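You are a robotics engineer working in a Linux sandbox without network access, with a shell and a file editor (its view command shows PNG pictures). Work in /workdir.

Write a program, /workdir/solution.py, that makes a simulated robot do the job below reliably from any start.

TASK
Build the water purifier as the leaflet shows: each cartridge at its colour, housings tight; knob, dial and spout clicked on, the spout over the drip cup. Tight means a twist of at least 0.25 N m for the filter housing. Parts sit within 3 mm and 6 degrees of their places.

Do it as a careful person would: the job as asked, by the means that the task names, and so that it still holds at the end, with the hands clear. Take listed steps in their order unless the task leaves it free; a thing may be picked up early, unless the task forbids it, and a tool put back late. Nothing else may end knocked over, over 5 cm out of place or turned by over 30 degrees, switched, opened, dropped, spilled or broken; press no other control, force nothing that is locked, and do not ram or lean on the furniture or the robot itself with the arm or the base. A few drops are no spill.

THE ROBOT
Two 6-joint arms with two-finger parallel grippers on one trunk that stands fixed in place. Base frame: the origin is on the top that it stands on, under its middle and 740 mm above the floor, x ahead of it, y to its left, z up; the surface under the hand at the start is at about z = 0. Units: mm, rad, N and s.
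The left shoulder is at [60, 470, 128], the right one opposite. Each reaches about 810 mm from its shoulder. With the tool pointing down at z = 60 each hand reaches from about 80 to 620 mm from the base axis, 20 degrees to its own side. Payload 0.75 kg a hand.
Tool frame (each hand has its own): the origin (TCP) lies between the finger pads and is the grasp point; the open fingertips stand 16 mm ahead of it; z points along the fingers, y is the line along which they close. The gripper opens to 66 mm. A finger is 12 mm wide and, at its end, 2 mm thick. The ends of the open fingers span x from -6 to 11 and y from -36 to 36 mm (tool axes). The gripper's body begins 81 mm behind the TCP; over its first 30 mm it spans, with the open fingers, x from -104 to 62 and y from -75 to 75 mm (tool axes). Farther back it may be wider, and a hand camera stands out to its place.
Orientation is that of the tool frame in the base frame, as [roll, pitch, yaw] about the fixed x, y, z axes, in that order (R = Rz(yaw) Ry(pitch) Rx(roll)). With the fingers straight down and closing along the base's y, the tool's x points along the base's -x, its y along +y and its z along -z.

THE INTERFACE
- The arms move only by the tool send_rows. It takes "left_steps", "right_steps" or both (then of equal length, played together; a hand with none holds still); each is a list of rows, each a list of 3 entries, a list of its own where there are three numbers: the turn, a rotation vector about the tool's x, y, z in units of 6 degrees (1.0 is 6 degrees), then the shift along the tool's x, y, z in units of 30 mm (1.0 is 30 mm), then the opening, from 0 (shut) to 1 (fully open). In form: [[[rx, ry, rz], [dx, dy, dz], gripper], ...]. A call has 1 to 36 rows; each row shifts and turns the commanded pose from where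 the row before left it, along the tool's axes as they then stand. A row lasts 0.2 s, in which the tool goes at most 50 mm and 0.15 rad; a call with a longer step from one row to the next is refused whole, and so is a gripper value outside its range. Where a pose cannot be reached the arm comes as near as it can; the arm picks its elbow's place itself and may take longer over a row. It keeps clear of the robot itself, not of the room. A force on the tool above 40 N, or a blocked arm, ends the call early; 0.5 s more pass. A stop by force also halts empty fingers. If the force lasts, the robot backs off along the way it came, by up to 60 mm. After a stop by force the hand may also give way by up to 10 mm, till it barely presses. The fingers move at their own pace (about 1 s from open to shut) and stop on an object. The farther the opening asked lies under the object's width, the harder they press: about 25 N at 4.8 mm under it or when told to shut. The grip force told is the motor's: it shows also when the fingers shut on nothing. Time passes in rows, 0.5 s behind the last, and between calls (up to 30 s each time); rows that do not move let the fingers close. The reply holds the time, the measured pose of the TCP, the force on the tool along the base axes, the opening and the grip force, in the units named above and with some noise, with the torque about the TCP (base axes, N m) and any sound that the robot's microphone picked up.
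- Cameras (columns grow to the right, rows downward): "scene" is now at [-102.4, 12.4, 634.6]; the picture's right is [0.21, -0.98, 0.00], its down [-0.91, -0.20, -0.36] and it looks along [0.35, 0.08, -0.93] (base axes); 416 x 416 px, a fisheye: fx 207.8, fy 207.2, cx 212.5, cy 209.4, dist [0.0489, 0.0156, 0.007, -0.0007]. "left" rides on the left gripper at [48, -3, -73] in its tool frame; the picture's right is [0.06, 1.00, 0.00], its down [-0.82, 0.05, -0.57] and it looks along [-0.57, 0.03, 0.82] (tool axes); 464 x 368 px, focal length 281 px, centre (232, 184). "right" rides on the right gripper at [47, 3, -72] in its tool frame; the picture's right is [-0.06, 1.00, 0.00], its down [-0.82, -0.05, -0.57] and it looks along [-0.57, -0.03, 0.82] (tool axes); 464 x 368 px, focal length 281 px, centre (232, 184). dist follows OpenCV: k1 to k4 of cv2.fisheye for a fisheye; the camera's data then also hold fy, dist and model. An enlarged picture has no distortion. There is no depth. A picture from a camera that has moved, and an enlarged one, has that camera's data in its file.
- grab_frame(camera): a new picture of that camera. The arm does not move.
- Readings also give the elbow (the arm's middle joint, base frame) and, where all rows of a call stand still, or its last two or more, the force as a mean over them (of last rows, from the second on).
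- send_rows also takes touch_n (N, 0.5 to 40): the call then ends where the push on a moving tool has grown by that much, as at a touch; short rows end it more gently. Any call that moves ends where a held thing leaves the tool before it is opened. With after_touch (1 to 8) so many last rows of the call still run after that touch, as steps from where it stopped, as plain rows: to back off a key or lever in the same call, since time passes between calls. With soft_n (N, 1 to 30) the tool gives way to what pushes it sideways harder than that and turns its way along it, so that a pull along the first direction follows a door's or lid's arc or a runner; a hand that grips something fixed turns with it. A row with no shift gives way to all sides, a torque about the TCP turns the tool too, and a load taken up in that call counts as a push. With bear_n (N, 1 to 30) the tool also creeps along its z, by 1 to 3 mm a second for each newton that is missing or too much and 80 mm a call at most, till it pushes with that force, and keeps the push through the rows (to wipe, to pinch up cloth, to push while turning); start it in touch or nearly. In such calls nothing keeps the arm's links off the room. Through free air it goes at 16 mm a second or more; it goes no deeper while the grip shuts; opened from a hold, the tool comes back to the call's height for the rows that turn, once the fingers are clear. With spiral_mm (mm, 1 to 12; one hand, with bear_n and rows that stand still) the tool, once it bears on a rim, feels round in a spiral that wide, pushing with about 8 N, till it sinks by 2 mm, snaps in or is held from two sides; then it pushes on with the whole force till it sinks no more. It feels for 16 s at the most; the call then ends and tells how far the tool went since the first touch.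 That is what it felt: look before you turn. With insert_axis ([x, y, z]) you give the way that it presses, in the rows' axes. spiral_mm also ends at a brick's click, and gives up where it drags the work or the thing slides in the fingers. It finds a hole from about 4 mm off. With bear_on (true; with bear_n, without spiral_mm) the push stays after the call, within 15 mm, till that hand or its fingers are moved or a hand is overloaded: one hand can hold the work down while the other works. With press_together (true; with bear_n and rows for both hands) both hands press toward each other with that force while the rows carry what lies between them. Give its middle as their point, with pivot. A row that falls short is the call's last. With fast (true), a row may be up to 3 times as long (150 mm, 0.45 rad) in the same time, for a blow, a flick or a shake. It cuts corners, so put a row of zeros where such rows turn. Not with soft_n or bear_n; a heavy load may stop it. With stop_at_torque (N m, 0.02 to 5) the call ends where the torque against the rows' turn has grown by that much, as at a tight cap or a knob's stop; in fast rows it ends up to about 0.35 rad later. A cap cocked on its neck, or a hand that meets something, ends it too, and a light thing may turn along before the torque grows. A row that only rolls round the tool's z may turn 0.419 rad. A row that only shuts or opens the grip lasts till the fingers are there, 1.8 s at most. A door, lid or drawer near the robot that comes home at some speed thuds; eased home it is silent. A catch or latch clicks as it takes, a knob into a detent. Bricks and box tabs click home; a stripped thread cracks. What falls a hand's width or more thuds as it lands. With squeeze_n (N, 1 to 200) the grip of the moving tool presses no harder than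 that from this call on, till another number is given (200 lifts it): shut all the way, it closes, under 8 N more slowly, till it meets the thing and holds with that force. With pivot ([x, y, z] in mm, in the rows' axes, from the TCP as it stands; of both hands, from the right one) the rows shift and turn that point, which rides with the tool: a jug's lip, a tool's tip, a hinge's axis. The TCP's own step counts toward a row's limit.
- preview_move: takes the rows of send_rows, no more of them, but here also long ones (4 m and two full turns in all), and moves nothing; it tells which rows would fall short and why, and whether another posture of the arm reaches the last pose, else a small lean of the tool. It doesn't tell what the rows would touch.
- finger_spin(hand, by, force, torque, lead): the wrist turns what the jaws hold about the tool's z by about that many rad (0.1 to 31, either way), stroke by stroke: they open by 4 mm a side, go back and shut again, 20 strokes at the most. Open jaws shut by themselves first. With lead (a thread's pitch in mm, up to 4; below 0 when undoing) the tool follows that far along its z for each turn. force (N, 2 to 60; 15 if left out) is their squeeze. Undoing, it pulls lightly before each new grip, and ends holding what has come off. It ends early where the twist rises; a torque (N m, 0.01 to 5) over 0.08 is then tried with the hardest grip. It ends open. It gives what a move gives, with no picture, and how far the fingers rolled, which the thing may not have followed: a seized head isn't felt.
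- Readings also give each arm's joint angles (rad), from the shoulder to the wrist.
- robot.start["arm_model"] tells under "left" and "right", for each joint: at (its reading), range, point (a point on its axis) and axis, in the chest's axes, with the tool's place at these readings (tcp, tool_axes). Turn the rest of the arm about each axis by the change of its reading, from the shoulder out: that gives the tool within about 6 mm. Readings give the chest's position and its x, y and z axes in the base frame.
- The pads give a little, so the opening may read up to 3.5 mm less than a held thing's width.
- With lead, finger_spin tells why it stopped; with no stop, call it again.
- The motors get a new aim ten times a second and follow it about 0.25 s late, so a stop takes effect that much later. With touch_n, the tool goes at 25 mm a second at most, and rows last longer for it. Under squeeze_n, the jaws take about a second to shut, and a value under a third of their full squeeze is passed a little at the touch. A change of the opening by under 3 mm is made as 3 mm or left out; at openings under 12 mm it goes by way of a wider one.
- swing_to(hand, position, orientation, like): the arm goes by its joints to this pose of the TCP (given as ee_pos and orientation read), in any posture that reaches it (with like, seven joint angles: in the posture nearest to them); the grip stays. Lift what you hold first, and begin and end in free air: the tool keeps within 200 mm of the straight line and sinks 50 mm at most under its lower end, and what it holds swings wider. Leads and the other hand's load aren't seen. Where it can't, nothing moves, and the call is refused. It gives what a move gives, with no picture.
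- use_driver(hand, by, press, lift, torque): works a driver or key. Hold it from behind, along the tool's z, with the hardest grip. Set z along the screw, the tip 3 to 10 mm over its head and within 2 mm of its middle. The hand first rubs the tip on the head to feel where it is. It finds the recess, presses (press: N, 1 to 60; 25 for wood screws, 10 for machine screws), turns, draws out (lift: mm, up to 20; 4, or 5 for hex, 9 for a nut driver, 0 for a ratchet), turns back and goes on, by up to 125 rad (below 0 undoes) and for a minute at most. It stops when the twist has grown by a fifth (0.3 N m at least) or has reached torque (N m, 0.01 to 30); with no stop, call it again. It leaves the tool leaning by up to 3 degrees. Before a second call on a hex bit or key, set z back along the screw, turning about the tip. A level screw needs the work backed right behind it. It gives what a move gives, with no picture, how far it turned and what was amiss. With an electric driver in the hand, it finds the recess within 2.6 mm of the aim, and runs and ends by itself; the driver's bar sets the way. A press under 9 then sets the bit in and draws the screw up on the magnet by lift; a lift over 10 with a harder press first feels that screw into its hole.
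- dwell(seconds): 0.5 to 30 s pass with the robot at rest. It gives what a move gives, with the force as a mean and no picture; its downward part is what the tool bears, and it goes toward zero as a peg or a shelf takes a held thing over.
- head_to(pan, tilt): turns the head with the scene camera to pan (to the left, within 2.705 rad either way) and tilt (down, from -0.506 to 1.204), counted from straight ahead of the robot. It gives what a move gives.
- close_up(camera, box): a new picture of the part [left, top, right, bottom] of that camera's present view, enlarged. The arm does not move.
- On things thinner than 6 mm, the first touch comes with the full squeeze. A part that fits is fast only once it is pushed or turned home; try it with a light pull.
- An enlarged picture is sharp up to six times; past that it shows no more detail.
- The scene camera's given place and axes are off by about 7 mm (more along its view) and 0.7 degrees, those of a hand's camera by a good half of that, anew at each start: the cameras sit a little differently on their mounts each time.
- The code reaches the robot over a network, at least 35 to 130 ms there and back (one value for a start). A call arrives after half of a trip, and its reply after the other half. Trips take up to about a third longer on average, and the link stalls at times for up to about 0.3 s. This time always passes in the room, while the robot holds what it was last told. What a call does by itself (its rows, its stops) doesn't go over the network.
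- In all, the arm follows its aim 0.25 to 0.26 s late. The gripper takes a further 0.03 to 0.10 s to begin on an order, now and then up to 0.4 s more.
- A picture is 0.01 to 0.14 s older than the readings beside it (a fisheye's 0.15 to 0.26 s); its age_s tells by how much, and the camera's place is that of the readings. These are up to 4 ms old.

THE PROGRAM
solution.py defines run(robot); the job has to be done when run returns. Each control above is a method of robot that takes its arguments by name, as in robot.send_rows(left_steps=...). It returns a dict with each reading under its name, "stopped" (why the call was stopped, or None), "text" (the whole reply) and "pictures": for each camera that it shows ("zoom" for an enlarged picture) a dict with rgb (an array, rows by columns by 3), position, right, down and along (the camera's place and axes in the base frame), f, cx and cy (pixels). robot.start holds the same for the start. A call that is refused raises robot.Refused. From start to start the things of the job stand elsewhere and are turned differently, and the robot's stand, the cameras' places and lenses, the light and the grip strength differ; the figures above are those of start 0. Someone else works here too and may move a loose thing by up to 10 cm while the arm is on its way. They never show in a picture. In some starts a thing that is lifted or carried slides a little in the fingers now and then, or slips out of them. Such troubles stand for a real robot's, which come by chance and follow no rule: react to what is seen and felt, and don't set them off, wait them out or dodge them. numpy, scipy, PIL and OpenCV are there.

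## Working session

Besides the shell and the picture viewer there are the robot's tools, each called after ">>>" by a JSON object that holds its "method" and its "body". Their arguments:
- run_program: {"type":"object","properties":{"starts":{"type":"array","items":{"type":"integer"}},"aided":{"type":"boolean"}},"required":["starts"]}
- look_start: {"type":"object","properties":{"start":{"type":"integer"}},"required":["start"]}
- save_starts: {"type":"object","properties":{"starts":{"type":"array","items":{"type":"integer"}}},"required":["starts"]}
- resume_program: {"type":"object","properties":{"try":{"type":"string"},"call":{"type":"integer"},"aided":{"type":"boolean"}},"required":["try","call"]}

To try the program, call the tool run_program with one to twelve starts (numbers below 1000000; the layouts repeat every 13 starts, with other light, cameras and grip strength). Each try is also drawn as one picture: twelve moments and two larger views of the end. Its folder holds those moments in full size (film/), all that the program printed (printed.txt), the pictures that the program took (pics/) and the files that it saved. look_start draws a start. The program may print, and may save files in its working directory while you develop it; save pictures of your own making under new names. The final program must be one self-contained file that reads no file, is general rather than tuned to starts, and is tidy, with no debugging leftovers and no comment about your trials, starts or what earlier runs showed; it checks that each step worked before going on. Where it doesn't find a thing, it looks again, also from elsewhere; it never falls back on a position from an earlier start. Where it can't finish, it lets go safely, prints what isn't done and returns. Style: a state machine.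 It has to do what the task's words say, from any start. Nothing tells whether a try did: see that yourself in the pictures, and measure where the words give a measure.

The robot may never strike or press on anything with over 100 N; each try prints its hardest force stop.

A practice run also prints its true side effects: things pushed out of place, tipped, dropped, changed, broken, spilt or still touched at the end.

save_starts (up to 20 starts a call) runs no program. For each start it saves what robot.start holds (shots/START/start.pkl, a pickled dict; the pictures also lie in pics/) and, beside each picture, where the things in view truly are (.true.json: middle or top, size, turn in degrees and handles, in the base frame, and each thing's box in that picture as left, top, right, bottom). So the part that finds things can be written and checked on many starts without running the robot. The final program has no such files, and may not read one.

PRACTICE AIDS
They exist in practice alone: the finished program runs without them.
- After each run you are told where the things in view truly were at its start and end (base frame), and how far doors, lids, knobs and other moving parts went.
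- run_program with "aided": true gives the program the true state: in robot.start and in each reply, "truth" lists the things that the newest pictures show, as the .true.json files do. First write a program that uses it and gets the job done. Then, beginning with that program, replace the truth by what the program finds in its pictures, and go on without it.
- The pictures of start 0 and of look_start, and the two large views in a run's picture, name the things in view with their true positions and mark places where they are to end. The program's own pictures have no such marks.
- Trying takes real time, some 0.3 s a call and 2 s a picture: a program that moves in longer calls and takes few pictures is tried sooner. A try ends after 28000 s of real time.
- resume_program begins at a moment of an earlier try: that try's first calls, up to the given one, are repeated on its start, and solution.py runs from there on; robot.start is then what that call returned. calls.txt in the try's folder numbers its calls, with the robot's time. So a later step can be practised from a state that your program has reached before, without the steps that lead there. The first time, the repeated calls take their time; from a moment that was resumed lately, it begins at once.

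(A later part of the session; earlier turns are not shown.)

>>> {"method": "run_program", "body": {"starts": [74,75,76,77,78,79,80,81,82], "aided": true}}

```text
start 74: the program ran to its end; ended at 1469 s after 918 calls; force stops 0; side effects: none; picture: runs/053_start74/film.png
truly, at the start (base frame, mm): purifier base middle [327.0, -36.0, 28.0], turned 3.0 degrees; sealing ring middle [423.0, 181.0, 17.0], turned -95.0 degrees; sediment cartridge middle [316.0, -404.0, 48.0], turned -72.0 degrees; sealing ring middle [432.0, 271.0, 17.0], turned -95.0 degrees; carbon cartridge middle [255.0, -433.0, 48.0], turned -88.0 degrees; sealing ring middle [440.0, 360.0, 17.0], turned -95.0 degrees; membrane cartridge middle [317.0, -299.0, 48.0], turned 81.0 degrees; spout collar middle [310.0, 142.0, 5.0], turned 127.0 degrees; drip cup middle [235.0, -280.0, 11.0], turned -179.0 degrees; drip grille middle [223.0, 337.0, 5.0], turned -138.0 degrees; filter housing middle [346.0, -172.0, 57.0], turned -97.0 degrees; filter housing middle [421.0, -318.0, 29.0], turned -98.0 degrees; filter housing middle [405.0, -482.0, 29.0], turned -176.0 degrees; swan-neck spout middle [229.0, -182.0, 73.0], turned -103.0 degrees; flow knob middle [513.0, -340.0, 10.0], turned -134.0 degrees; month dial middle [136.0, -244.0, 7.0], turned -30.0 degrees
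truly, at the end (base frame, mm): purifier base middle [328.0, -38.0, 28.0], turned 2.0 degrees; sediment cartridge middle [211.0, -9.0, 90.0], turned -100.0 degrees; carbon cartridge middle [295.0, -6.0, 90.0], turned -38.0 degrees; membrane cartridge middle [379.0, -2.0, 90.0], turned 91.0 degrees; spout collar middle [454.0, 1.0, 31.0], turned -152.0 degrees; drip cup middle [451.0, -69.0, 37.0], turned 158.0 degrees; drip grille middle [450.0, -69.0, 47.0], turned -135.0 degrees; filter housing middle [295.0, -5.0, 87.0], turned 107.0 degrees; filter housing middle [211.0, -9.0, 87.0], turned 67.0 degrees; filter housing middle [379.0, -2.0, 87.0], turned 43.0 degrees; swan-neck spout middle [453.0, -30.0, 99.0], turned 0.0 degrees; flow knob middle [378.0, -80.0, 39.0], turned -80.0 degrees; month dial middle [214.0, -87.0, 36.0], turned -13.0 degrees; ribbed board middle [431.0, 271.0, 7.0], turned -95.0 degrees; peg block middle [250.0, -188.0, 14.0], turned -103.0 degrees
setback: the spout does not go on
the purifier is built

start 75: the program ran to its end; ended at 1472 s after 928 calls; force stops 0; side effects: none; picture: runs/053_start75/film.png
truly, at the start (base frame, mm): purifier base middle [305.0, 68.0, 28.0], turned -3.0 degrees; sealing ring middle [462.0, 265.0, 17.0], turned -77.0 degrees; sediment cartridge middle [375.0, -313.0, 48.0], turned -88.0 degrees; sealing ring middle [442.0, 353.0, 17.0], turned -77.0 degrees; carbon cartridge middle [326.0, -443.0, 48.0], turned -117.0 degrees; sealing ring middle [422.0, 441.0, 17.0], turned -77.0 degrees; membrane cartridge middle [371.0, -222.0, 48.0], turned 86.0 degrees; spout collar middle [253.0, 446.0, 5.0], turned -11.0 degrees; drip cup middle [203.0, -216.0, 11.0],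 turned -138.0 degrees; drip grille middle [299.0, 204.0, 5.0], turned 65.0 degrees; filter housing middle [500.0, -178.0, 29.0], turned 170.0 degrees; filter housing middle [488.0, -312.0, 29.0], turned -92.0 degrees; filter housing middle [496.0, -487.0, 29.0], turned -178.0 degrees; swan-neck spout middle [363.0, -109.0, 73.0], turned -97.0 degrees; flow knob middle [314.0, -228.0, 10.0], turned 9.0 degrees; month dial middle [68.0, -322.0, 7.0], turned -11.0 degrees
truly, at the end (base frame, mm): purifier base middle [305.0, 68.0, 28.0], turned -3.0 degrees; sediment cartridge middle [192.0, 108.0, 90.0], turned -107.0 degrees; carbon cartridge middle [276.0, 103.0, 90.0], turned 17.0 degrees; membrane cartridge middle [360.0, 98.0, 90.0], turned 148.0 degrees; spout collar middle [434.0, 94.0, 31.0], turned 32.0 degrees; drip cup middle [425.0, 25.0, 37.0], turned -130.0 degrees; drip grille middle [425.0, 26.0, 47.0], turned 127.0 degrees; filter housing middle [360.0, 99.0, 87.0], turned 104.0 degrees; filter housing middle [192.0, 108.0, 87.0], turned 104.0 degrees; filter housing middle [276.0, 103.0, 87.0], turned 87.0 degrees; swan-neck spout middle [431.0, 64.0, 99.0], turned -4.0 degrees; flow knob middle [351.0, 21.0, 39.0], turned 33.0 degrees; month dial middle [188.0, 30.0, 36.0], turned -118.0 degrees; ribbed board middle [442.0, 353.0, 7.0], turned -77.0 degrees
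setback: the right arm was stopped: stopped in row 7 (right hand): the held thing left the tool; the commanded pose is now the measured one
setback: the filter housing 2 is not in the fingers
setback: the filter housing 1 is not where it was
the purifier is built

start 76: the program ran to its end; ended at 1563 s after 970 calls; force stops 0; side effects: none; picture: runs/053_start76/film.png
truly, at the start (base frame, mm): purifier base middle [357.0, -3.0, 28.0], turned -100.0 degrees; sealing ring middle [373.0, 223.0, 17.0], turned -86.0 degrees; sediment cartridge middle [171.0, -320.0, 48.0], turned -119.0 degrees; sealing ring middle [366.0, 313.0, 17.0], turned -86.0 degrees; carbon cartridge middle [195.0, -393.0, 48.0], turned 96.0 degrees; sealing ring middle [359.0, 402.0, 17.0], turned -86.0 degrees; membrane cartridge middle [297.0, -301.0, 48.0], turned 77.0 degrees; spout collar middle [203.0, 188.0, 5.0], turned -73.0 degrees; drip cup middle [251.0, -479.0, 11.0], turned 59.0 degrees; drip grille middle [277.0, 401.0, 5.0], turned 119.0 degrees; filter housing middle [462.0, -251.0, 29.0], turned 178.0 degrees; filter housing middle [370.0, -317.0, 29.0], turned 87.0 degrees; filter housing middle [480.0, -406.0, 29.0], turned 159.0 degrees; swan-neck spout middle [260.0, -231.0, 73.0], turned -89.0 degrees; flow knob middle [131.0, -218.0, 10.0], turned -12.0 degrees; month dial middle [143.0, -122.0, 7.0], turned -100.0 degrees
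truly, at the end (base frame, mm): purifier base middle [356.0, -3.0, 28.0], turned -100.0 degrees; sediment cartridge middle [409.0, 104.0, 90.0], turned 42.0 degrees; carbon cartridge middle [395.0, 22.0, 90.0], turned -28.0 degrees; membrane cartridge middle [380.0, -62.0, 90.0], turned 44.0 degrees; spout collar middle [368.0, -134.0, 31.0], turned -73.0 degrees; drip cup middle [298.0, -119.0, 37.0], turned 102.0 degrees; drip grille middle [298.0, -118.0, 47.0], turned 11.0 degrees; filter housing middle [409.0, 104.0, 87.0], turned -78.0 degrees; filter housing middle [380.0, -61.0, 87.0], turned 85.0 degrees; filter housing middle [394.0, 21.0, 87.0], turned 100.0 degrees; swan-neck spout middle [337.0, -129.0, 99.0], turned -100.0 degrees; flow knob middle [304.0, -44.0, 39.0], turned -131.0 degrees; month dial middle [332.0, 117.0, 36.0], turned 125.0 degrees; ribbed board middle [366.0, 313.0, 7.0], turned -86.0 degrees; peg block middle [284.0, -231.0, 14.0], turned -88.0 degrees
setback: the left arm was stopped: stopped in row 5 (left hand): the held thing left the tool; the commanded pose is now the measured one
setback: the sealing ring 3 is not in the fingers
setback: the filter housing 1 is not where it was
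the purifier is built

start 77: the program ran to its end; ended at 1458 s after 887 calls; force stops 0; side effects: none; picture: runs/053_start77/film.png
truly, at the start (base frame, mm): purifier base middle [424.0, -43.0, 28.0], turned 98.0 degrees; sealing ring middle [274.0, 148.0, 17.0], turned -87.0 degrees; sediment cartridge middle [298.0, -483.0, 48.0], turned -101.0 degrees; sealing ring middle [269.0, 238.0, 17.0], turned -87.0 degrees; carbon cartridge middle [311.0, -578.0, 48.0], turned -4.0 degrees; sealing ring middle [264.0, 328.0, 17.0], turned -87.0 degrees; membrane cartridge middle [314.0, -375.0, 48.0], turned 105.0 degrees; spout collar middle [180.0, 143.0, 5.0], turned 23.0 degrees; drip cup middle [164.0, -221.0, 11.0], turned 129.0 degrees; drip grille middle [357.0, 350.0, 5.0], turned 14.0 degrees; filter housing middle [475.0, -280.0, 29.0], turned -10.0 degrees; filter housing middle [427.0, -392.0, 57.0], turned -115.0 degrees; filter housing middle [573.0, -452.0, 29.0], turned -19.0 degrees; swan-neck spout middle [326.0, -274.0, 73.0], turned -90.0 degrees; flow knob middle [282.0, -130.0, 10.0], turned 156.0 degrees; month dial middle [394.0, -515.0, 7.0], turned 173.0 degrees
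truly, at the end (base frame, mm): purifier base middle [424.0, -44.0, 28.0], turned 98.0 degrees; sealing ring middle [383.0, 4.0, 29.0], turned -85.0 degrees; sediment cartridge middle [406.0, -162.0, 90.0], turned -56.0 degrees; sealing ring middle [394.0, -79.0, 29.0], turned -53.0 degrees; carbon cartridge middle [394.0, -79.0, 90.0], turned 73.0 degrees; membrane cartridge middle [382.0, 4.0, 90.0], turned 146.0 degrees; spout collar middle [372.0, 77.0, 31.0], turned 80.0 degrees; drip cup middle [442.0, 83.0, 37.0], turned 150.0 degrees; drip grille middle [442.0, 82.0, 47.0], turned 45.0 degrees; filter housing middle [406.0, -162.0, 87.0], turned 120.0 degrees; filter housing middle [394.0, -79.0, 87.0], turned 100.0 degrees; filter housing middle [382.0, 4.0, 87.0], turned 137.0 degrees; swan-neck spout middle [402.0, 82.0, 99.0], turned 99.0 degrees; flow knob middle [460.0, 11.0, 39.0], turned 100.0 degrees; month dial middle [484.0, -151.0, 36.0], turned 144.0 degrees; peg block middle [350.0, -274.0, 14.0], turned -90.0 degrees
setback: the left arm was stopped: stopped in row 13 (left hand): the held thing left the tool; the commanded pose is now the measured one
the purifier is built

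start 78: the program ran to its end; ended at 1461 s after 924 calls; force stops 0; side effects: none; picture: runs/053_start78/film.png
truly, at the start (base frame, mm): purifier base middle [273.0, 33.0, 28.0], turned 156.0 degrees; sealing ring middle [377.0, 315.0, 17.0], turned -79.0 degrees; sediment cartridge middle [318.0, -372.0, 48.0], turned -26.0 degrees; sealing ring middle [360.0, 403.0, 17.0], turned -79.0 degrees; carbon cartridge middle [261.0, -470.0, 48.0], turned -103.0 degrees; sealing ring middle [343.0, 492.0, 17.0], turned -79.0 degrees; membrane cartridge middle [395.0, -259.0, 48.0], turned 60.0 degrees; spout collar middle [248.0, 264.0, 5.0], turned -68.0 degrees; drip cup middle [196.0, -228.0, 11.0], turned 112.0 degrees; drip grille middle [494.0, 448.0, 5.0], turned -50.0 degrees; filter housing middle [464.0, -160.0, 29.0], turned -14.0 degrees; filter housing middle [493.0, -298.0, 57.0], turned -85.0 degrees; filter housing middle [445.0, -403.0, 29.0], turned -160.0 degrees; swan-neck spout middle [313.0, -147.0, 73.0], turned -104.0 degrees; flow knob middle [80.0, -260.0, 10.0], turned 38.0 degrees; month dial middle [193.0, -303.0, 7.0], turned 97.0 degrees
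truly, at the end (base frame, mm): purifier base middle [273.0, 32.0, 28.0], turned 156.0 degrees; sediment cartridge middle [364.0, -46.0, 90.0], turned 3.0 degrees; sealing ring middle [211.0, 23.0, 29.0], turned -85.0 degrees; carbon cartridge middle [287.0, -12.0, 90.0], turned -16.0 degrees; sealing ring middle [287.0, -12.0, 29.0], turned 164.0 degrees; membrane cartridge middle [210.0, 22.0, 90.0], turned 42.0 degrees; spout collar middle [143.0, 53.0, 31.0], turned 48.0 degrees; drip cup middle [174.0, 115.0, 37.0], turned 66.0 degrees; drip grille middle [174.0, 115.0, 47.0], turned -169.0 degrees; filter housing middle [210.0, 22.0, 87.0], turned 26.0 degrees; filter housing middle [287.0, -12.0, 87.0], turned 171.0 degrees; filter housing middle [364.0, -46.0, 87.0], turned 141.0 degrees; swan-neck spout middle [156.0, 80.0, 99.0], turned 154.0 degrees; flow knob middle [246.0, 92.0, 39.0], turned -150.0 degrees; month dial middle [395.0, 25.0, 36.0], turned 55.0 degrees; ribbed board middle [360.0, 403.0, 7.0], turned -79.0 degrees
setback: the filter housing 3 has slid in the fingers
setback: the right arm was stopped: stopped in row 3 (right hand): the force on the tool changed by as much as was asked; the commanded pose now lies on the row's line, as far along as the tool got
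the purifier is built

start 79: the program ran to its end; ended at 3179 s after 1360 calls; force stops 0; side effects: none; picture: runs/053_start79/film.png
truly, at the start (base frame, mm): purifier base middle [243.0, -8.0, 28.0], turned 87.0 degrees; sealing ring middle [394.0, 171.0, 17.0], turned -93.0 degrees; sediment cartridge middle [325.0, -387.0, 48.0], turned -77.0 degrees; sealing ring middle [399.0, 260.0, 17.0], turned -93.0 degrees; carbon cartridge middle [311.0, -448.0, 48.0], turned -93.0 degrees; sealing ring middle [404.0, 350.0, 17.0], turned -93.0 degrees; membrane cartridge middle [344.0, -317.0, 48.0], turned 93.0 degrees; spout collar middle [487.0, -50.0, 5.0], turned 112.0 degrees; drip cup middle [196.0, -439.0, 11.0], turned 104.0 degrees; drip grille middle [504.0, 209.0, 5.0], turned -167.0 degrees; filter housing middle [457.0, -195.0, 29.0], turned 67.0 degrees; filter housing middle [453.0, -311.0, 29.0], turned 4.0 degrees; filter housing middle [415.0, -480.0, 29.0], turned 157.0 degrees; swan-neck spout middle [291.0, -237.0, 73.0], turned -80.0 degrees; flow knob middle [476.0, -382.0, 10.0], turned 127.0 degrees; month dial middle [126.0, -290.0, 7.0], turned 80.0 degrees
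truly, at the end (base frame, mm): purifier base middle [243.0, -8.0, 28.0], turned 87.0 degrees; sediment cartridge middle [203.0, -121.0, 90.0], turned -63.0 degrees; carbon cartridge middle [207.0, -38.0, 90.0], turned -28.0 degrees; membrane cartridge middle [213.0, 47.0, 90.0], turned 146.0 degrees; spout collar middle [216.0, 120.0, 31.0], turned 96.0 degrees; drip cup middle [287.0, 112.0, 37.0], turned 40.0 degrees; drip grille middle [287.0, 111.0, 47.0], turned -138.0 degrees; filter housing middle [212.0, 47.0, 87.0], turned -160.0 degrees; filter housing middle [202.0, -121.0, 87.0], turned 50.0 degrees; filter housing middle [207.0, -37.0, 87.0], turned 98.0 degrees; swan-neck spout middle [239.0, 147.0, 22.0], turned 142.0 degrees; month dial middle [280.0, -126.0, 36.0], turned -5.0 degrees; ribbed board middle [399.0, 260.0, 7.0], turned -93.0 degrees; peg block middle [315.0, -233.0, 14.0], turned -80.0 degrees
setback: the filter housing 1 does not take the thread
setback: the right arm was stopped: stopped in row 9 (right hand): the held thing left the tool; the commanded pose is now the measured one
setback: the filter housing 3 does not take the thread
setback: the base is not to be seen
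setback: the spout has not stayed where it was put
setback: no hand can bring the spout to its place
setback: the spout is not to be seen
setback: no hand can bring the spout to its place
setback: no hand can bring the spout to its place
setback: the spout is not to be seen
setback: no hand can bring the spout to its place
setback: the spout is not where it was
setback: no hand can bring the spout to its place
setback: no hand can bring the spout to its place
setback: no hand can bring the spout to its place
setback: the spout is not to be seen
setback: no hand can bring the spout to its place
setback: no hand can bring the spout to its place
setback: the spout is not to be seen
setback: the spout is not where it was
setback: no hand can bring the spout to its place
setback: the spout is not where it was
setback: the spout is not to be seen
not done: spout

start 80: the program ran to its end; ended at 1463 s after 909 calls; force stops 0; side effects: none; picture: runs/053_start80/film.png
truly, at the start (base frame, mm): purifier base middle [301.0, -6.0, 28.0], turned -94.0 degrees; sealing ring middle [339.0, 240.0, 17.0], turned -92.0 degrees; sediment cartridge middle [306.0, -378.0, 48.0], turned -127.0 degrees; sealing ring middle [343.0, 330.0, 17.0], turned -92.0 degrees; carbon cartridge middle [278.0, -508.0, 48.0], turned -112.0 degrees; sealing ring middle [346.0, 419.0, 17.0], turned -92.0 degrees; membrane cartridge middle [378.0, -318.0, 48.0], turned 9.0 degrees; spout collar middle [437.0, 26.0, 5.0], turned 36.0 degrees; drip cup middle [158.0, -49.0, 11.0], turned -156.0 degrees; drip grille middle [160.0, 108.0, 5.0], turned -17.0 degrees; filter housing middle [368.0, -227.0, 57.0], turned -88.0 degrees; filter housing middle [486.0, -342.0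, 29.0], turned 0.0 degrees; filter housing middle [524.0, -465.0, 29.0], turned 176.0 degrees; swan-neck spout middle [210.0, -223.0, 73.0], turned -97.0 degrees; flow knob middle [335.0, -463.0, 10.0], turned -86.0 degrees; month dial middle [85.0, -239.0, 7.0], turned -165.0 degrees
truly, at the end (base frame, mm): purifier base middle [301.0, -6.0, 28.0], turned -94.0 degrees; sediment cartridge middle [343.0, 106.0, 90.0], turned 109.0 degrees; sealing ring middle [331.0, -61.0, 29.0], turned -145.0 degrees; carbon cartridge middle [337.0, 22.0, 90.0], turned -175.0 degrees; membrane cartridge middle [331.0, -61.0, 90.0], turned -1.0 degrees; spout collar middle [326.0, -135.0, 31.0], turned 81.0 degrees; drip cup middle [256.0, -125.0, 37.0], turned -140.0 degrees; drip grille middle [256.0, -125.0, 47.0], turned -8.0 degrees; filter housing middle [337.0, 23.0, 87.0], turned 122.0 degrees; filter housing middle [331.0, -61.0, 87.0], turned 120.0 degrees; filter housing middle [343.0, 106.0, 87.0], turned 119.0 degrees; swan-neck spout middle [295.0, -130.0, 99.0], turned -99.0 degrees; flow knob middle [254.0, -51.0, 39.0], turned 144.0 degrees; month dial middle [265.0, 112.0, 36.0], turned 69.0 degrees; ribbed board middle [342.0, 329.0, 7.0], turned -92.0 degrees; peg block middle [232.0, -226.0, 14.0], turned -97.0 degrees
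setback: the drip grille does not sit right
the purifier is built

start 81: the program ran to its end; ended at 1418 s after 837 calls; force stops 0; side effects: none; picture: runs/053_start81/film.png
truly, at the start (base frame, mm): purifier base middle [274.0, 54.0, 28.0], turned 13.0 degrees; sealing ring middle [379.0, 265.0, 17.0], turned -90.0 degrees; sediment cartridge middle [352.0, -361.0, 48.0], turned 20.0 degrees; sealing ring middle [379.0, 355.0, 17.0], turned -90.0 degrees; carbon cartridge middle [291.0, -442.0, 48.0], turned -13.0 degrees; sealing ring middle [379.0, 445.0, 17.0], turned -90.0 degrees; membrane cartridge middle [299.0, -238.0, 48.0], turned -74.0 degrees; spout collar middle [483.0, 302.0, 5.0], turned -143.0 degrees; drip cup middle [582.0, -276.0, 11.0], turned 93.0 degrees; drip grille middle [171.0, 277.0, 5.0], turned -36.0 degrees; filter housing middle [476.0, -173.0, 29.0], turned -42.0 degrees; filter housing middle [423.0, -277.0, 57.0], turned -80.0 degrees; filter housing middle [454.0, -461.0, 29.0], turned -131.0 degrees; swan-neck spout middle [329.0, -147.0, 73.0], turned -103.0 degrees; flow knob middle [502.0, 19.0, 10.0], turned -160.0 degrees; month dial middle [127.0, -276.0, 7.0], turned 83.0 degrees
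truly, at the end (base frame, mm): purifier base middle [274.0, 54.0, 28.0], turned 13.0 degrees; sealing ring middle [318.0, 98.0, 29.0], turned -104.0 degrees; sediment cartridge middle [154.0, 61.0, 90.0], turned 25.0 degrees; sealing ring middle [236.0, 80.0, 29.0], turned -81.0 degrees; carbon cartridge middle [237.0, 80.0, 90.0], turned -55.0 degrees; sealing ring middle [154.0, 61.0, 29.0], turned -92.0 degrees; membrane cartridge middle [318.0, 99.0, 90.0], turned -35.0 degrees; spout collar middle [390.0, 115.0, 31.0], turned -46.0 degrees; drip cup middle [401.0, 46.0, 37.0], turned 153.0 degrees; drip grille middle [401.0, 45.0, 47.0], turned -41.0 degrees; filter housing middle [318.0, 98.0, 87.0], turned 98.0 degrees; filter housing middle [236.0, 80.0, 87.0], turned 159.0 degrees; filter housing middle [154.0, 61.0, 87.0], turned 149.0 degrees; swan-neck spout middle [396.0, 85.0, 99.0], turned 12.0 degrees; flow knob middle [331.0, 22.0, 39.0], turned -104.0 degrees; month dial middle [172.0, -15.0, 36.0], turned 24.0 degrees
the purifier is built

start 82: the program ran to its end; ended at 4505 s after 1985 calls; force stops 0; side effects: none; picture: runs/053_start82/film.png
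truly, at the start (base frame, mm): purifier base middle [368.0, -38.0, 28.0], turned -89.0 degrees; sealing ring middle [353.0, 227.0, 17.0], turned -79.0 degrees; sediment cartridge middle [333.0, -438.0, 48.0], turned -56.0 degrees; sealing ring middle [336.0, 315.0, 17.0], turned -79.0 degrees; carbon cartridge middle [370.0, -507.0, 48.0], turned -167.0 degrees; sealing ring middle [319.0, 404.0, 17.0], turned -79.0 degrees; membrane cartridge middle [347.0, -369.0, 48.0], turned -92.0 degrees; spout collar middle [227.0, 102.0, 5.0], turned 127.0 degrees; drip cup middle [171.0, -83.0, 11.0], turned 148.0 degrees; drip grille middle [448.0, 306.0, 5.0], turned 99.0 degrees; filter housing middle [582.0, -209.0, 29.0], turned -19.0 degrees; filter housing middle [448.0, -290.0, 29.0], turned -119.0 degrees; filter housing middle [478.0, -428.0, 57.0], turned -86.0 degrees; swan-neck spout middle [270.0, -289.0, 73.0], turned -93.0 degrees; flow knob middle [243.0, -137.0, 10.0], turned 95.0 degrees; month dial middle [134.0, -207.0, 7.0], turned 164.0 degrees
truly, at the end (base frame, mm): purifier base middle [367.0, -39.0, 28.0], turned -89.0 degrees; sealing ring middle [402.0, -92.0, 29.0], turned -33.0 degrees; sediment cartridge middle [397.0, 76.0, 90.0], turned -97.0 degrees; carbon cartridge middle [400.0, -8.0, 90.0], turned -109.0 degrees; sealing ring middle [399.0, -7.0, 29.0], turned -145.0 degrees; membrane cartridge middle [401.0, -91.0, 90.0], turned -64.0 degrees; spout collar middle [404.0, -165.0, 31.0], turned 110.0 degrees; drip cup middle [334.0, -163.0, 37.0], turned 21.0 degrees; drip grille middle [334.0, -164.0, 47.0], turned -31.0 degrees; filter housing middle [402.0, -91.0, 87.0], turned 146.0 degrees; filter housing middle [398.0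, 77.0, 87.0], turned 71.0 degrees; filter housing middle [400.0, -7.0, 87.0], turned 137.0 degrees; swan-neck spout middle [372.0, -131.0, 46.0], turned -125.0 degrees; flow knob middle [324.0, -89.0, 39.0], turned -32.0 degrees; month dial middle [320.0, 75.0, 36.0], turned 33.0 degrees; ribbed board middle [338.0, 315.0, 7.0], turned -79.0 degrees
setback: the sealing ring 1 is not in the fingers
setback: the left arm was stopped: stopped in row 3 (left hand): the held thing left the tool; the commanded pose is now the measured one
setback: the sealing ring 3 does not sit right
setback: the right arm was stopped: stopped in row 7 (right hand): the held thing left the tool; the commanded pose is now the measured one
setback: the spout does not go on
setback: the spout has not clicked on
setback: the spout does not go on
setback: the spout has not stayed where it was put
setback: the spout is not to be seen
setback: the spout is not to be seen
setback: the spout is not to be seen
setback: the spout is not to be seen
setback: the spout is not to be seen
setback: the spout is not to be seen
setback: the spout is not to be seen
setback: the spout is not to be seen
setback: the spout is not to be seen
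setback: the spout is not to be seen
setback: the spout is not to be seen
setback: the spout is not to be seen
setback: the spout is not to be seen
setback: the spout is not to be seen
setback: the spout is not to be seen
setback: the spout is not to be seen
setback: the spout is not where it was
setback: the spout is not to be seen
setback: the spout is not to be seen
setback: the spout is not to be seen
setback: the spout is not to be seen
setback: the spout is not to be seen
setback: the spout is not to be seen
setback: the spout is not to be seen
setback: the spout is not to be seen
setback: the spout is not to be seen
not done: spout
```

```bash
cd /workdir/dev; cat lg.sh; ./lg.sh 053 79 'PLAN spout ' 70
```

```text
#!/bin/bash
# lg.sh RUN START FROMPATTERN [N]
grep -v '   search\|^left\|^right\|^head\|seek\|^screw\|^twist\|bearing\|^sight\|^face\|^TRUTH\|^centred\|^base found' /workdir/runs/$1_start$2/log.txt | sed -n "/$3/,\$p" | sed 's/np.float64//; s/array//; s/  */ /g; s/ real [0-9]*//' | awk '/^--/{printf "%s ", $2":"$3; next}{print}' | cut -c1-${W:-210} | head -${4:-60}
PLAN spout collar left merit 1.40 seat leans 24 24 from [495.46 -45.98 0. ] truth [0.6 1.8 0. 0. 0. ]
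984:approach 986:locate 988:grasp grasp err 0.6 opening 34.1 force 32.8 shift [-2.35 0.29 -1.92]
993:lift grip 0.80/0.78 vis 0.74 [-0.28 -0.39 0.06 -1.64 -0.78 -1.03] opening 34.1 truth [-1.1 0.1 -0.5 0.2 0. ] before [-1.3 1.4 -2.1 0.4 0. ]
996:bring 997:align grip 0.77/0.74 vis 0.74 [ 0.21 -0.05 -0.05 -0.49 0.94 0.01] opening 34.1 truth [-1.8 -1.1 -0.2 0.3 1. ] before [-2.8 -1.1 -0.4 0.3 1. ]
1000:insert down to 18 [-0.65 -1.35 18.41] [0.5, -3.2, -0.1]
down to -2 [ 1.15 -0.89 -1.08] [1.3, 0.8, -0.2]
1008:release 1010:inspect 1012:choose 1012:survey 1021:plan PLAN spout right merit 1.66 (([221.3 , 120.88]), (85.4295017885677)) leans 12 16 from [ 335.78 -229.61 12.13] truth [ 1.1 0.7 -0.5 3.7 4. ]
1021:approach 1023:locate support False 0.98 0.88 [-3.52 -0.24 0.22]
1025:grasp grasp err 0.7 opening 9.6 force 32.4 shift [-0.34 0.47 0.18]
1028:lift 1030:bring 1031:align TROUBLE align the base is not to be seen
1040:withdraw grip 0.52/0.55 vis 0.70 [ 0.87 -0.23 -1.6 -0.45 -0.25 -0.3 ] opening 9.6 truth [-0.5 0.3 0.2 1.3 1. ] before [-0.4 -0.1 -0.3 0.9 1. ]
1045:bring 1046:align grip 0.56/0.59 vis 0.69 [-0.4 -0.14 -0.97 -1.71 1.37 -1.61] opening 9.6 truth [-0.7 0. 0.5 0.1 2. ] before [ 1. -1.4 -1.6 0.1 2. ]
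1059:insert down to 5 [ 0.05 2.85 15.85] [-3.5, -12.2, -1.8]
down to 5 [ 0.43 3.31 15.97] [-4.3, -10.9, -0.3]
down to 5 [-0.08 2.98 15.94] [-3.0, -11.0, 0.2]
down to 5 [ 0.01 3.3 15.96] [0.6, 2.7, 7.0]
down to 5 [ 0.92 2.63 16.11] [-1.4, -3.9, 1.6]
down to 5 [ 1.09 3.88 16.15] [2.5, 7.9, 8.3]
down to 5 [-1.32 -1.59 3.22] [3.3, 11.8, 3.2]
down to 2 [-1.75 -1.86 -0.19] [3.5, 8.1, 1.2]
1086:release 1088:inspect TROUBLE inspect the spout has not stayed where it was put
1089:retreat 1091:choose 1091:survey BENCH off [('spout', ([-26.8, -9.5, 55.5, 93.6, 91. ]))]
1100:visit 1101:review fallen: level 0.61 leaning 0.65 [-3.7 5.8 15.1 92. 91. ] [ -5.5 11.7 21.2 115. 91. ]
1103:plan TROUBLE plan no hand can bring the spout to its place
1103:retreat 1103:choose 1103:survey BENCH off [('spout', None)]
1112:search TROUBLE search the spout is not to be seen
1124:retreat 1124:choose 1124:survey BENCH off [('spout', ([-29.5, -9.1, 56.7, 95.1, 91. ]))]
1133:visit 1134:review fallen: level 0.60 leaning 0.67 [-3.7 4.1 12. 93.7 91. ] [ -2.3 6.3 9.1 107.7 91. ]
1136:plan TROUBLE plan no hand can bring the spout to its place
1136:retreat 1136:choose 1136:survey BENCH off [('spout', ([-5.7, 0.7, 14.4, 99.6, 91. ]))]
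1145:visit 1146:review fallen: level 0.55 leaning 0.62 [ 4.1 10.3 -13.9 93.9 91. ] [ -5. -18. 33.7 95.8 91. ]
1148:plan TROUBLE plan no hand can bring the spout to its place
1148:retreat 1148:choose 1148:survey BENCH off [('spout', None)]
1157:search TROUBLE search the spout is not to be seen
1169:retreat 1169:choose 1169:survey BENCH off [('spout', ([-11.4, 2.5, 18.6, 102.2, 91. ]))]
1178:visit 1179:review fallen: level 0.60 leaning 0.60 [-2. 3.8 11.1 94.7 91. ] [ -6. 8.2 15.5 108.3 91. ]
1181:plan TROUBLE plan no hand can bring the spout to its place
1181:retreat 1181:choose 1181:survey BENCH off [('spout', ([-36.1, -13. , 81.6, 112.1, 91. ]))]
1190:visit 1191:review fallen: level 0.42 leaning 0.38 [-14.1 0.1 13.4 93.1 91. ] [-18.2 -3.2 39. 81.2 91. ]
TROUBLE review the spout is not where it was
1193:retreat 1195:choose 1195:survey BENCH off [('spout', ([ -0.2, 6. , 12.1, 105.6, 91. ]))]
1204:visit 1205:review fallen: level 0.61 leaning 0.63 [-3.9 5.4 14. 92. 91. ] [ -4.9 8. 14.1 109.3 91. ]
1207:plan TROUBLE plan no hand can bring the spout to its place
1207:retreat 1207:choose 1207:survey BENCH off [('spout', ([-35.4, -14.2, 61.7, 102. , 91. ]))]
1216:visit 1217:review fallen: level 0.56 leaning 0.63 [ 0.3 2.8 8.5 96.7 91. ] [ -1.4 2.2 11.8 103.9 91. ]
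1219:plan TROUBLE plan no hand can bring the spout to its place
1219:retreat 1219:choose 1219:survey BENCH off [('spout', ([ 6.3, 12.1, 8.9, 112. , 91. ]))]
1228:visit 1229:review fallen: level 0.63 leaning 0.63 [-4.2 5.9 14.5 91.6 91. ] [ -6.3 10.4 17.3 112.1 91. ]
1231:plan TROUBLE plan no hand can bring the spout to its place
1231:retreat 1231:choose 1231:survey BENCH off [('spout', None)]
1240:search TROUBLE search the spout is not to be seen
1252:retreat 1252:choose 1252:survey BENCH off [('spout', ([-13.3, 2.3, 22.4, 95.3, 91. ]))]
1261:visit 1262:review fallen: level 0.61 leaning 0.60 [-4.1 5.6 14. 92.3 91. ] [ -6.3 9. 16.8 109.2 91. ]
1264:plan TROUBLE plan no hand can bring the spout to its place
1264:retreat 1264:choose 1264:survey BENCH off [('spout', ([ 1.4, 11. , 9.4, 106.2, 91. ]))]
1273:visit 1274:review fallen: level 0.60 leaning 0.63 [-4.2 4.5 13.5 92.2 91. ] [ -6.4 10.3 18.4 111.9 91. ]
1276:plan TROUBLE plan no hand can bring the spout to its place
1276:retreat 1276:choose 1276:survey BENCH off [('spout', None)]
1285:search TROUBLE search the spout is not to be seen
1297:retreat 1297:choose 1297:survey BENCH off [('spout', ([-44.2, -19. , 80.8, 90.4, 91. ]))]
1306:visit 1307:review fallen: level 0.41 leaning 0.44 [-14.1 -1. 13.4 93.2 91. ] [-4.7 -5.8 10.8 95.2 91. ]
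TROUBLE review the spout is not where it was
1309:retreat 1311:choose 1311:survey BENCH off [('spout', ([-35.4, -14.1, 61.7, 102.5, 91. ]))]
1320:visit 1321:review fallen: level 0.63 leaning 0.64 [-3.7 5.7 15.1 91.7 91. ] [ -1.2 2.5 12.3 104.6 91. ]
1323:plan TROUBLE plan no hand can bring the spout to its place
1323:retreat 1323:choose 1323:survey BENCH off [('spout', ([-48.4, -50.2, 76.8, 0.2, 91. ]))]
1332:visit 1333:review support True 0.91 0.07 [0.79 0.52 0.18]
TROUBLE review the spout is not where it was
1336:retreat 1338:choose 1338:survey BENCH off [('spout', None)]
1347:search TROUBLE search the spout is not to be seen
```

```bash
cd /workdir/dev; grep -n "PLAN\|TROUBLE\|TRUTH" ../runs/053_start82/log.txt | cut -c1-190 | sed -n '/spout collar/,$p' | head -30
```

```text
1116:PLAN spout collar right merit 1.49 seat leans 16 16 from [219.81 103.52  -0.02] truth [ 0.5 -1.1 -0.   0.   0. ]
1143:TRUTH spout collar [127.  35.] z[26.0, 36.0] tilt 0 yaw 201 base [367.0, -39.0, 28.0] -89.0
1148:PLAN spout right merit 2.21 seat leans 3 0 from [ 300.64 -288.28   12.35] truth [-0.1  0.3  0.2  3.   4. ]
1206:TROUBLE insert the spout does not go on
1263:TROUBLE click the spout has not clicked on
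1315:TROUBLE insert the spout does not go on
1355:TROUBLE inspect the spout has not stayed where it was put
1356:TRUTH spout [92.  3.] z[18.0, 74.0] tilt 78 yaw -36 base [367.0, -39.0, 28.0] -89.0
1410:TROUBLE search the spout is not to be seen
1484:TROUBLE search the spout is not to be seen
1548:TROUBLE search the spout is not to be seen
1620:TROUBLE search the spout is not to be seen
1682:TROUBLE search the spout is not to be seen
1741:TROUBLE search the spout is not to be seen
1819:TROUBLE search the spout is not to be seen
1890:TROUBLE search the spout is not to be seen
1959:TROUBLE search the spout is not to be seen
2028:TROUBLE search the spout is not to be seen
2087:TROUBLE search the spout is not to be seen
2155:TROUBLE search the spout is not to be seen
2220:TROUBLE search the spout is not to be seen
2296:TROUBLE search the spout is not to be seen
2371:TROUBLE search the spout is not to be seen
2445:TROUBLE search the spout is not to be seen
2475:TROUBLE review the spout is not where it was
2535:TROUBLE search the spout is not to be seen
2602:TROUBLE search the spout is not to be seen
2668:TROUBLE search the spout is not to be seen
2721:TROUBLE search the spout is not to be seen
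2787:TROUBLE search the spout is not to be seen
```

```bash
cd /workdir/dev; sed -n '1148,1215p' ../runs/053_start82/log.txt | cut -c1-200; echo ......; sed -n '/^-- 1315/,/TRUTH spout/p' ../runs/053_start82/log.txt | cut -c1-200 | head -70
```

```text
PLAN spout right merit 2.21 seat leans 3 0 from [ 300.64 -288.28   12.35] truth [-0.1  0.3  0.2  3.   4. ]
-- 1069 approach 1855 real 1723
-- 1071 locate 1862 real 1725
   seek 0.90 0.98 0.98 0.90 0.98 0.90 0.98 0.90 0.98 0.98
support False 0.98 0.57 [0.21 1.33 1.23]
   seek 0.76 0.76 0.66 0.76 0.61 0.66 0.78 0.55 0.66 0.59 0.53 0.48
sight spout found 0.75/0.76 w0.41 vis 0.75 [-0.34 -0.15  1.25  0.25 -0.07 -0.3 ] truth [-0.2  0.3  0.4  3.7  4. ]
-- 1073 grasp 1862 real 1726
grasp err 0.6 opening 9.9 force 27.2 shift [ 0.18 -1.33 -0.39]
-- 1079 lift 1871 real 1730
-- 1081 bring 1875 real 1732
-- 1082 align 1878 real 1734
base found 1.00 vis 0.00 [ 0.   -0.01 -0.03  0.56  0.02  0.07] sd [0.67 1.19 0.7 ]
head base 0.90 0.31 [-0.01 -0.   -0.32 -1.29 -1.52  0.15]
base found 0.79 vis 0.16 [-0.04  0.    0.17  2.17 -1.72  2.38] sd [0.54 0.74 0.47]
   seek 0.75 0.55 0.74 0.74 0.68 0.77 0.68 0.72 0.74 0.56 0.53 0.63
grip 0.69/0.75 vis 0.57 [ 0.73  0.22  0.72 -3.   -0.83  0.69] opening 9.9 truth [ 2.6 -2.4 -0.5  0.7  1. ] before [-0.3 -1.8  0.1  0.5  1. ]
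-- 1096 insert 1890 real 1748
centred 1.2 [-0.17 -0.22 17.87]
down to 8 [ 1.08  1.33 14.61] [-2.1, -0.9, 2.0]
down to 8 [ 1.17  1.83 14.61] [2.1, 2.2, 5.5]
centred 0.2 [-0.07  0.21 18.49]
down to 8 [ 1.46  3.23 14.4 ] [4.5, 4.3, 6.7]
down to 8 [ 1.46  3.13 14.4 ] [0.7, 1.7, 5.2]
centred 1.0 [ 0.09  0.46 17.57]
down to 8 [ 0.26  3.08 14.41] [0.2, 1.6, 4.3]
down to 8 [ 0.44  3.07 14.4 ] [3.4, 4.0, 5.6]
centred 0.7 [-0.13  0.18 19.08]
down to 8 [ 1.82  2.33 14.4 ] [3.6, 4.6, 7.8]
down to 8 [ 2.11  1.84 14.4 ] [-1.6, -1.2, 3.7]
centred 0.7 [ 0.38  0.41 17.98]
down to 8 [ 1.19  3.9  14.28] [5.2, 4.2, 6.6]
down to 8 [ 0.91  2.74 14.  ] [-3.0, -2.0, 0.2]
centred 0.6 [-0.1   0.09 18.6 ]
down to 8 [ 1.91  2.7  14.08] [1.1, 2.6, 6.8]
down to 8 [ 1.91  2.5  14.08] [0.2, 0.1, 2.1]
centred 1.3 [-0.08 -0.35 16.85]
down to 8 [-0.37  1.32 13.94] [-3.0, -2.4, 2.0]
down to 8 [-0.26  0.93 13.94] [-6.3, -3.7, 0.0]
centred 1.0 [-0.09  0.25 18.9 ]
down to 8 [ 0.35  2.87 14.12] [-1.2, -2.2, 2.1]
down to 8 [ 1.22  2.97 14.1 ] [3.6, 4.0, 5.6]
centred 0.6 [ 0.47  0.1  18.46]
down to 8 [ 1.35  2.04 14.12] [4.7, 3.9, 7.6]
down to 8 [ 1.25  1.74 14.02] [-1.2, -2.0, 3.1]
centred 0.7 [ 0.23 -0.47 17.49]
down to 8 [ 1.89  1.   13.73] [2.0, 1.4, 5.5]
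down to 8 [ 2.38  1.19 13.71] [-0.9, -1.2, 3.7]
centred 1.0 [-0.28 -0.01 16.71]
down to 8 [ 0.43  0.14 13.61] [-3.6, -3.1, 2.1]
down to 8 [ 0.82  0.53 13.6 ] [1.8, 1.1, 5.8]
centred 0.4 [ 0.33  0.23 17.76]
down to 8 [ 2.29  0.83 13.71] [2.2, 3.4, 6.0]
down to 8 [ 2.1   0.53 13.62] [-0.1, 0.4, 2.4]
centred 0.6 [ 0.41  0.24 17.2 ]
down to 8 [ 0.85  0.88 13.73] [0.4, 0.9, 5.0]
down to 8 [ 1.05  0.99 13.72] [1.9, 2.1, 5.3]
centred 0.5 [ 0.17  0.29 17.4 ]
TROUBLE insert the spout does not go on
-- 1166 withdraw 1992 real 1852
base found 0.92 vis 0.08 [ 0.    0.02  0.07 -0.62 -2.02  0.65] sd [0.41 0.68 0.56]
   seek 0.47 0.38 0.68 0.66 0.62 0.66 0.54 0.65 0.69 0.70 0.56 0.66
grip 0.67/0.70 vis 0.60 [ 1.2   7.47  1.89  0.18 -2.19  0.03] opening 9.9 truth [ 4.6 -3.  -3.3  7.5  7. ] before [ 6.3 -1.4 -7.1  0.1  7. ]
-- 1172 bring 2001 real 1860
-- 1173 align 2004 real 1862
base found 0.00 vis 0.00 [0. 0. 0. 0. 0. 0.] sd [1.2  1.2  0.71]
head base 0.91 0.31 [-0.01 -0.   -0.3  -1.26 -1.5   0.12]
base found 0.77 vis 0.17 [-0.02  0.01  0.19  2.19 -1.47  2.08] sd [0.53 0.72 0.47]
......
```

```bash
cd /workdir/dev; sed -n '/^-- 1045 bring/,/TRUTH spout/p' ../runs/053_start79/log.txt | cut -c1-200 | head -50; echo ....; sed -n '/PLAN spout [lr]/,$p' ../runs/053_start74/log.txt | cut -c1-200 | head -90
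```

```text
-- 1045 bring 2137 real 2223
-- 1046 align 2140 real 2224
base found 0.72 vis 0.01 [ 0.   -0.05  0.05  2.01  0.52  0.36] sd [0.48 0.58 0.62]
head base 0.69 0.09 [-0.    0.01 -1.08  0.46  0.05  0.03]
base found 0.94 vis 0.13 [ 0.08  0.01  0.13  0.42  1.59 -1.26] sd [0.75 0.35 0.46]
   seek 0.59 0.37 0.53 0.59 0.53 0.55 0.54 0.54 0.59 0.46 0.58 0.52
grip 0.56/0.59 vis 0.69 [-0.4  -0.14 -0.97 -1.71  1.37 -1.61] opening 9.6 truth [-0.7  0.   0.5  0.1  2. ] before [ 1.  -1.4 -1.6  0.1  2. ]
-- 1059 insert 2156 real 2240
centred 0.5 [-0.35  0.04 15.64]
down to 5 [ 0.05  2.85 15.85] [-3.5, -12.2, -1.8]
down to 5 [ 0.43  3.31 15.97] [-4.3, -10.9, -0.3]
centred 0.7 [-0.15 -0.33 20.54]
down to 5 [-0.08  2.98 15.94] [-3.0, -11.0, 0.2]
down to 5 [ 0.01  3.3  15.96] [0.6, 2.7, 7.0]
centred 1.4 [ 0.61  0.63 20.99]
down to 5 [ 0.92  2.63 16.11] [-1.4, -3.9, 1.6]
down to 5 [ 1.09  3.88 16.15] [2.5, 7.9, 8.3]
centred 1.3 [-0.15 -0.04 18.87]
down to 5 [-1.32 -1.59  3.22] [3.3, 11.8, 3.2]
down to 2 [-1.75 -1.86 -0.19] [3.5, 8.1, 1.2]
-- 1086 release 2192 real 2278
-- 1088 inspect 2195 real 2280
   seek 0.11 0.11 0.11 0.11 0.12 0.07 0.07 0.08 0.07 0.08 0.08 0.11
sight spout found 0.12/0.11 w0.09 vis 0.69 [ 0.06 -0.06  0.28 -0.23 -1.58 -0.09] truth [-22.5   5.3  76.    4.9  91. ]
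TROUBLE inspect the spout has not stayed where it was put
TRUTH spout [155.  12.] z[-8.0, 52.0] tilt 91 yaw 55 base [243.0, -8.0, 28.0] 87.0
....
PLAN spout right merit 1.30 seat leans 28 24 from [ 267.52 -193.73   11.86] truth [-0.3  2.  -0.7  3.6  4. ]
-- 793 approach 1292 real 1282
-- 795 locate 1299 real 1285
   seek 0.98 1.00 0.97 0.95 0.95 0.68 0.65 0.70 0.99 0.72
support False 1.00 0.24 [-0.16  0.63  0.52]
   seek 0.80 0.79 0.81 0.83 0.52 0.64 0.78 0.61 0.69 0.52 0.49 0.70
sight spout found 0.78/0.80 w0.39 vis 0.79 [-0.28 -0.08 -0.94 -0.18 -0.02 -0.36] truth [-0.5  1.9 -0.5  3.7  4. ]
-- 797 grasp 1299 real 1286
grasp err 0.4 opening 9.9 force 29.1 shift [ 0.19 -0.29 -0.03]
-- 803 lift 1308 real 1290
-- 805 bring 1311 real 1292
-- 806 align 1317 real 1295
base found 0.00 vis 0.00 [0. 0. 0. 0. 0. 0.] sd [1.2  1.2  0.71]
head base 0.92 0.23 [ 0.1  -0.13 -0.03  0.09  0.02  0.26]
base found 0.43 vis 0.05 [ 0.01  0.   -0.01  0.23 -2.23  0.73] sd [0.85 0.58 0.52]
   seek 0.68 0.67 0.66 0.68 0.41 0.49 0.57 0.49 0.47 0.48 0.68 0.67
grip 0.63/0.68 vis 0.55 [ 0.27  0.72  0.08 -0.6  -0.62 -0.29] opening 9.9 truth [ 0.2  0.1 -1.8  0.9  1. ] before [-0.3 -0.2 -2.8  0.4  1. ]
-- 820 insert 1327 real 1308
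centred 6.6 [-2.9  -2.76 13.76]
down to 8 [-2.18  1.42 14.13] [-2.2, -1.3, 0.7]
down to 8 [-2.32  1.02 14.02] [-6.4, -6.0, -0.4]
centred 5.3 [-1.02 -3.51 21.88]
down to 8 [-0.29  1.85 13.55] [-0.2, 0.3, 3.8]
down to 8 [ 1.17  3.45 13.68] [10.3, 9.3, 7.7]
centred 4.5 [-1.69 -1.65 13.84]
down to 8 [-0.51 -0.12 13.79] [-0.4, 0.9, 1.1]
down to 8 [-0.53  0.11 13.71] [5.3, 4.2, 3.2]
centred 4.6 [-2.49 -2.89 15.14]
down to 8 [ 1.13  2.25 13.6 ] [3.2, 2.8, 4.3]
down to 8 [-0.73 -0.15 13.41] [-6.9, -6.2, -1.9]
centred 4.8 [ 0.19 -0.97 22.15]
down to 8 [ 1.19  2.81 13.43] [7.4, 5.8, 4.8]
down to 8 [ 0.61  0.84 13.19] [5.5, 3.3, 4.2]
centred 1.6 [ 0.32  0.07 15.62]
down to 8 [-0.07 -0.37 13.32] [-4.4, -4.6, 1.2]
down to 8 [-0.72  0.59 13.17] [4.1, 3.2, 4.8]
centred 2.2 [-1.45 -0.87 15.82]
down to 8 [ 0.36  0.9  12.94] [8.5, 9.5, 6.1]
down to 8 [ 0.62  1.64 12.87] [0.5, 0.7, 1.6]
centred 6.6 [-0.85 -1.27 23.26]
down to 8 [-0.08  1.93 12.78] [-5.9, -5.3, 0.1]
down to 8 [ 0.72  0.28 12.63] [-7.8, -6.7, -1.1]
centred 0.9 [ 0.39  0.22 17.38]
down to 8 [ 0.69  1.62 12.78] [-6.4, -4.6, 0.2]
down to 8 [ 1.44  2.05 12.52] [3.4, 4.9, 3.5]
centred 4.2 [-0.27 -0.46 12.39]
down to 8 [-0.5  -2.06 13.54] [-11.5, -11.2, -3.9]
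down to 8 [-1.11 -1.36 12.51] [-6.9, -7.7, -2.6]
centred 3.4 [-2.05 -2.64 16.92]
down to 8 [ 1.05  2.2  12.37] [6.8, 6.8, 5.4]
down to 8 [-0.53 -0.   12.28] [-6.3, -5.1, -1.7]
centred 1.9 [-1.46 -1.13 15.74]
down to 8 [ 0.07 -2.58 12.13] [-5.4, -5.6, -1.9]
down to 8 [ 1.37 -1.42 12.17] [-3.6, -3.0, -1.8]
centred 5.4 [-1.07 -3.86 12.63]
down to 8 [ 1.56 -0.18 12.28] [-3.8, -3.3, -1.5]
down to 8 [ 0.13  0.48 12.32] [-1.4, -1.3, -1.0]
centred 2.9 [-0.84 -0.96 18.94]
TROUBLE insert the spout does not go on
-- 886 withdraw 1425 real 1421
base found 0.67 vis 0.06 [-0.01  0.02  0.03 -0.89 -0.57 -0.14] sd [0.8  0.5  0.57]
   seek 0.39 0.32 0.36 0.36 0.35 0.48 0.39 0.46 0.38 0.42 0.33 0.46
grip 0.35/0.39 vis 0.49 [ 0.07 -3.02 -1.87  1.35  1.7  -1.65] opening 9.9 truth [-0.1  2.1 -8.9  3.7  6. ] before [ 0.3  3.2 -8.   0.6  6. ]
-- 892 bring 1434 real 1428
-- 893 align 1437 real 1430
base found 0.00 vis 0.00 [-0.01 -0.    0.02  0.03 -0.78 -0.14] sd [1.2  1.2  0.71]
head base 0.92 0.23 [ 0.1  -0.13 -0.03  0.1   0.02  0.26]
base found 0.29 vis 0.07 [ 0.01 -0.   -0.    0.78 -2.47  1.  ] sd [0.84 0.59 0.53]
   seek 0.33 0.33 0.52 0.42 0.43 0.52 0.49 0.41 0.58 0.45 0.46 0.52
grip 0.54/0.58 vis 0.45 [-0.43  5.7   0.02  3.01  0.62 -3.49] opening 9.9 truth [ 0.7 -1.6 -0.9  5.4  6. ] before [ 1.3  3.8 -6.4  0.8  6. ]
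-- 907 insert 1448 real 1444
centred 1.4 [ 0.05 -0.   17.62]
down to 8 [-0.26 -0.84  6.71] [1.5, 2.6, -1.8]
down to 4 [-1.02 -1.86  1.12] [2.6, 2.5, -0.5]
-- 911 click 1456 real 1452
   bearing [ 0.  0. -8.] [-0.6, -0.2, 8.8] [455.59  -1.69 124.53] []
   ! 913 None ['heard: snap']
   bearing [  0.   0. -16.] [10.8, 11.6, 17.4] [455.39  -2.83 121.65] ['snap']
-- 914 release 1461 real 1459
-- 916 inspect 1464 real 1461
   seek 0.74 0.82 0.74 0.79 0.79 0.63 0.63 0.50 0.78 0.50 0.74 0.58
sight spout found 0.79/0.82 w0.20 vis 0.69 [ 0.17 -0.02  0.41 -0.05 -0.54 -0.78] truth [ 0.8 -0.3 -1.1  0.2  0. ]
TRUTH spout [125.   4.] z[36.0, 161.0] tilt 0 yaw -2 base [328.0, -38.0, 28.0] 2.0
-- 917 choose 1464 real 1462
-- 917 finish 1464 real 1462
```

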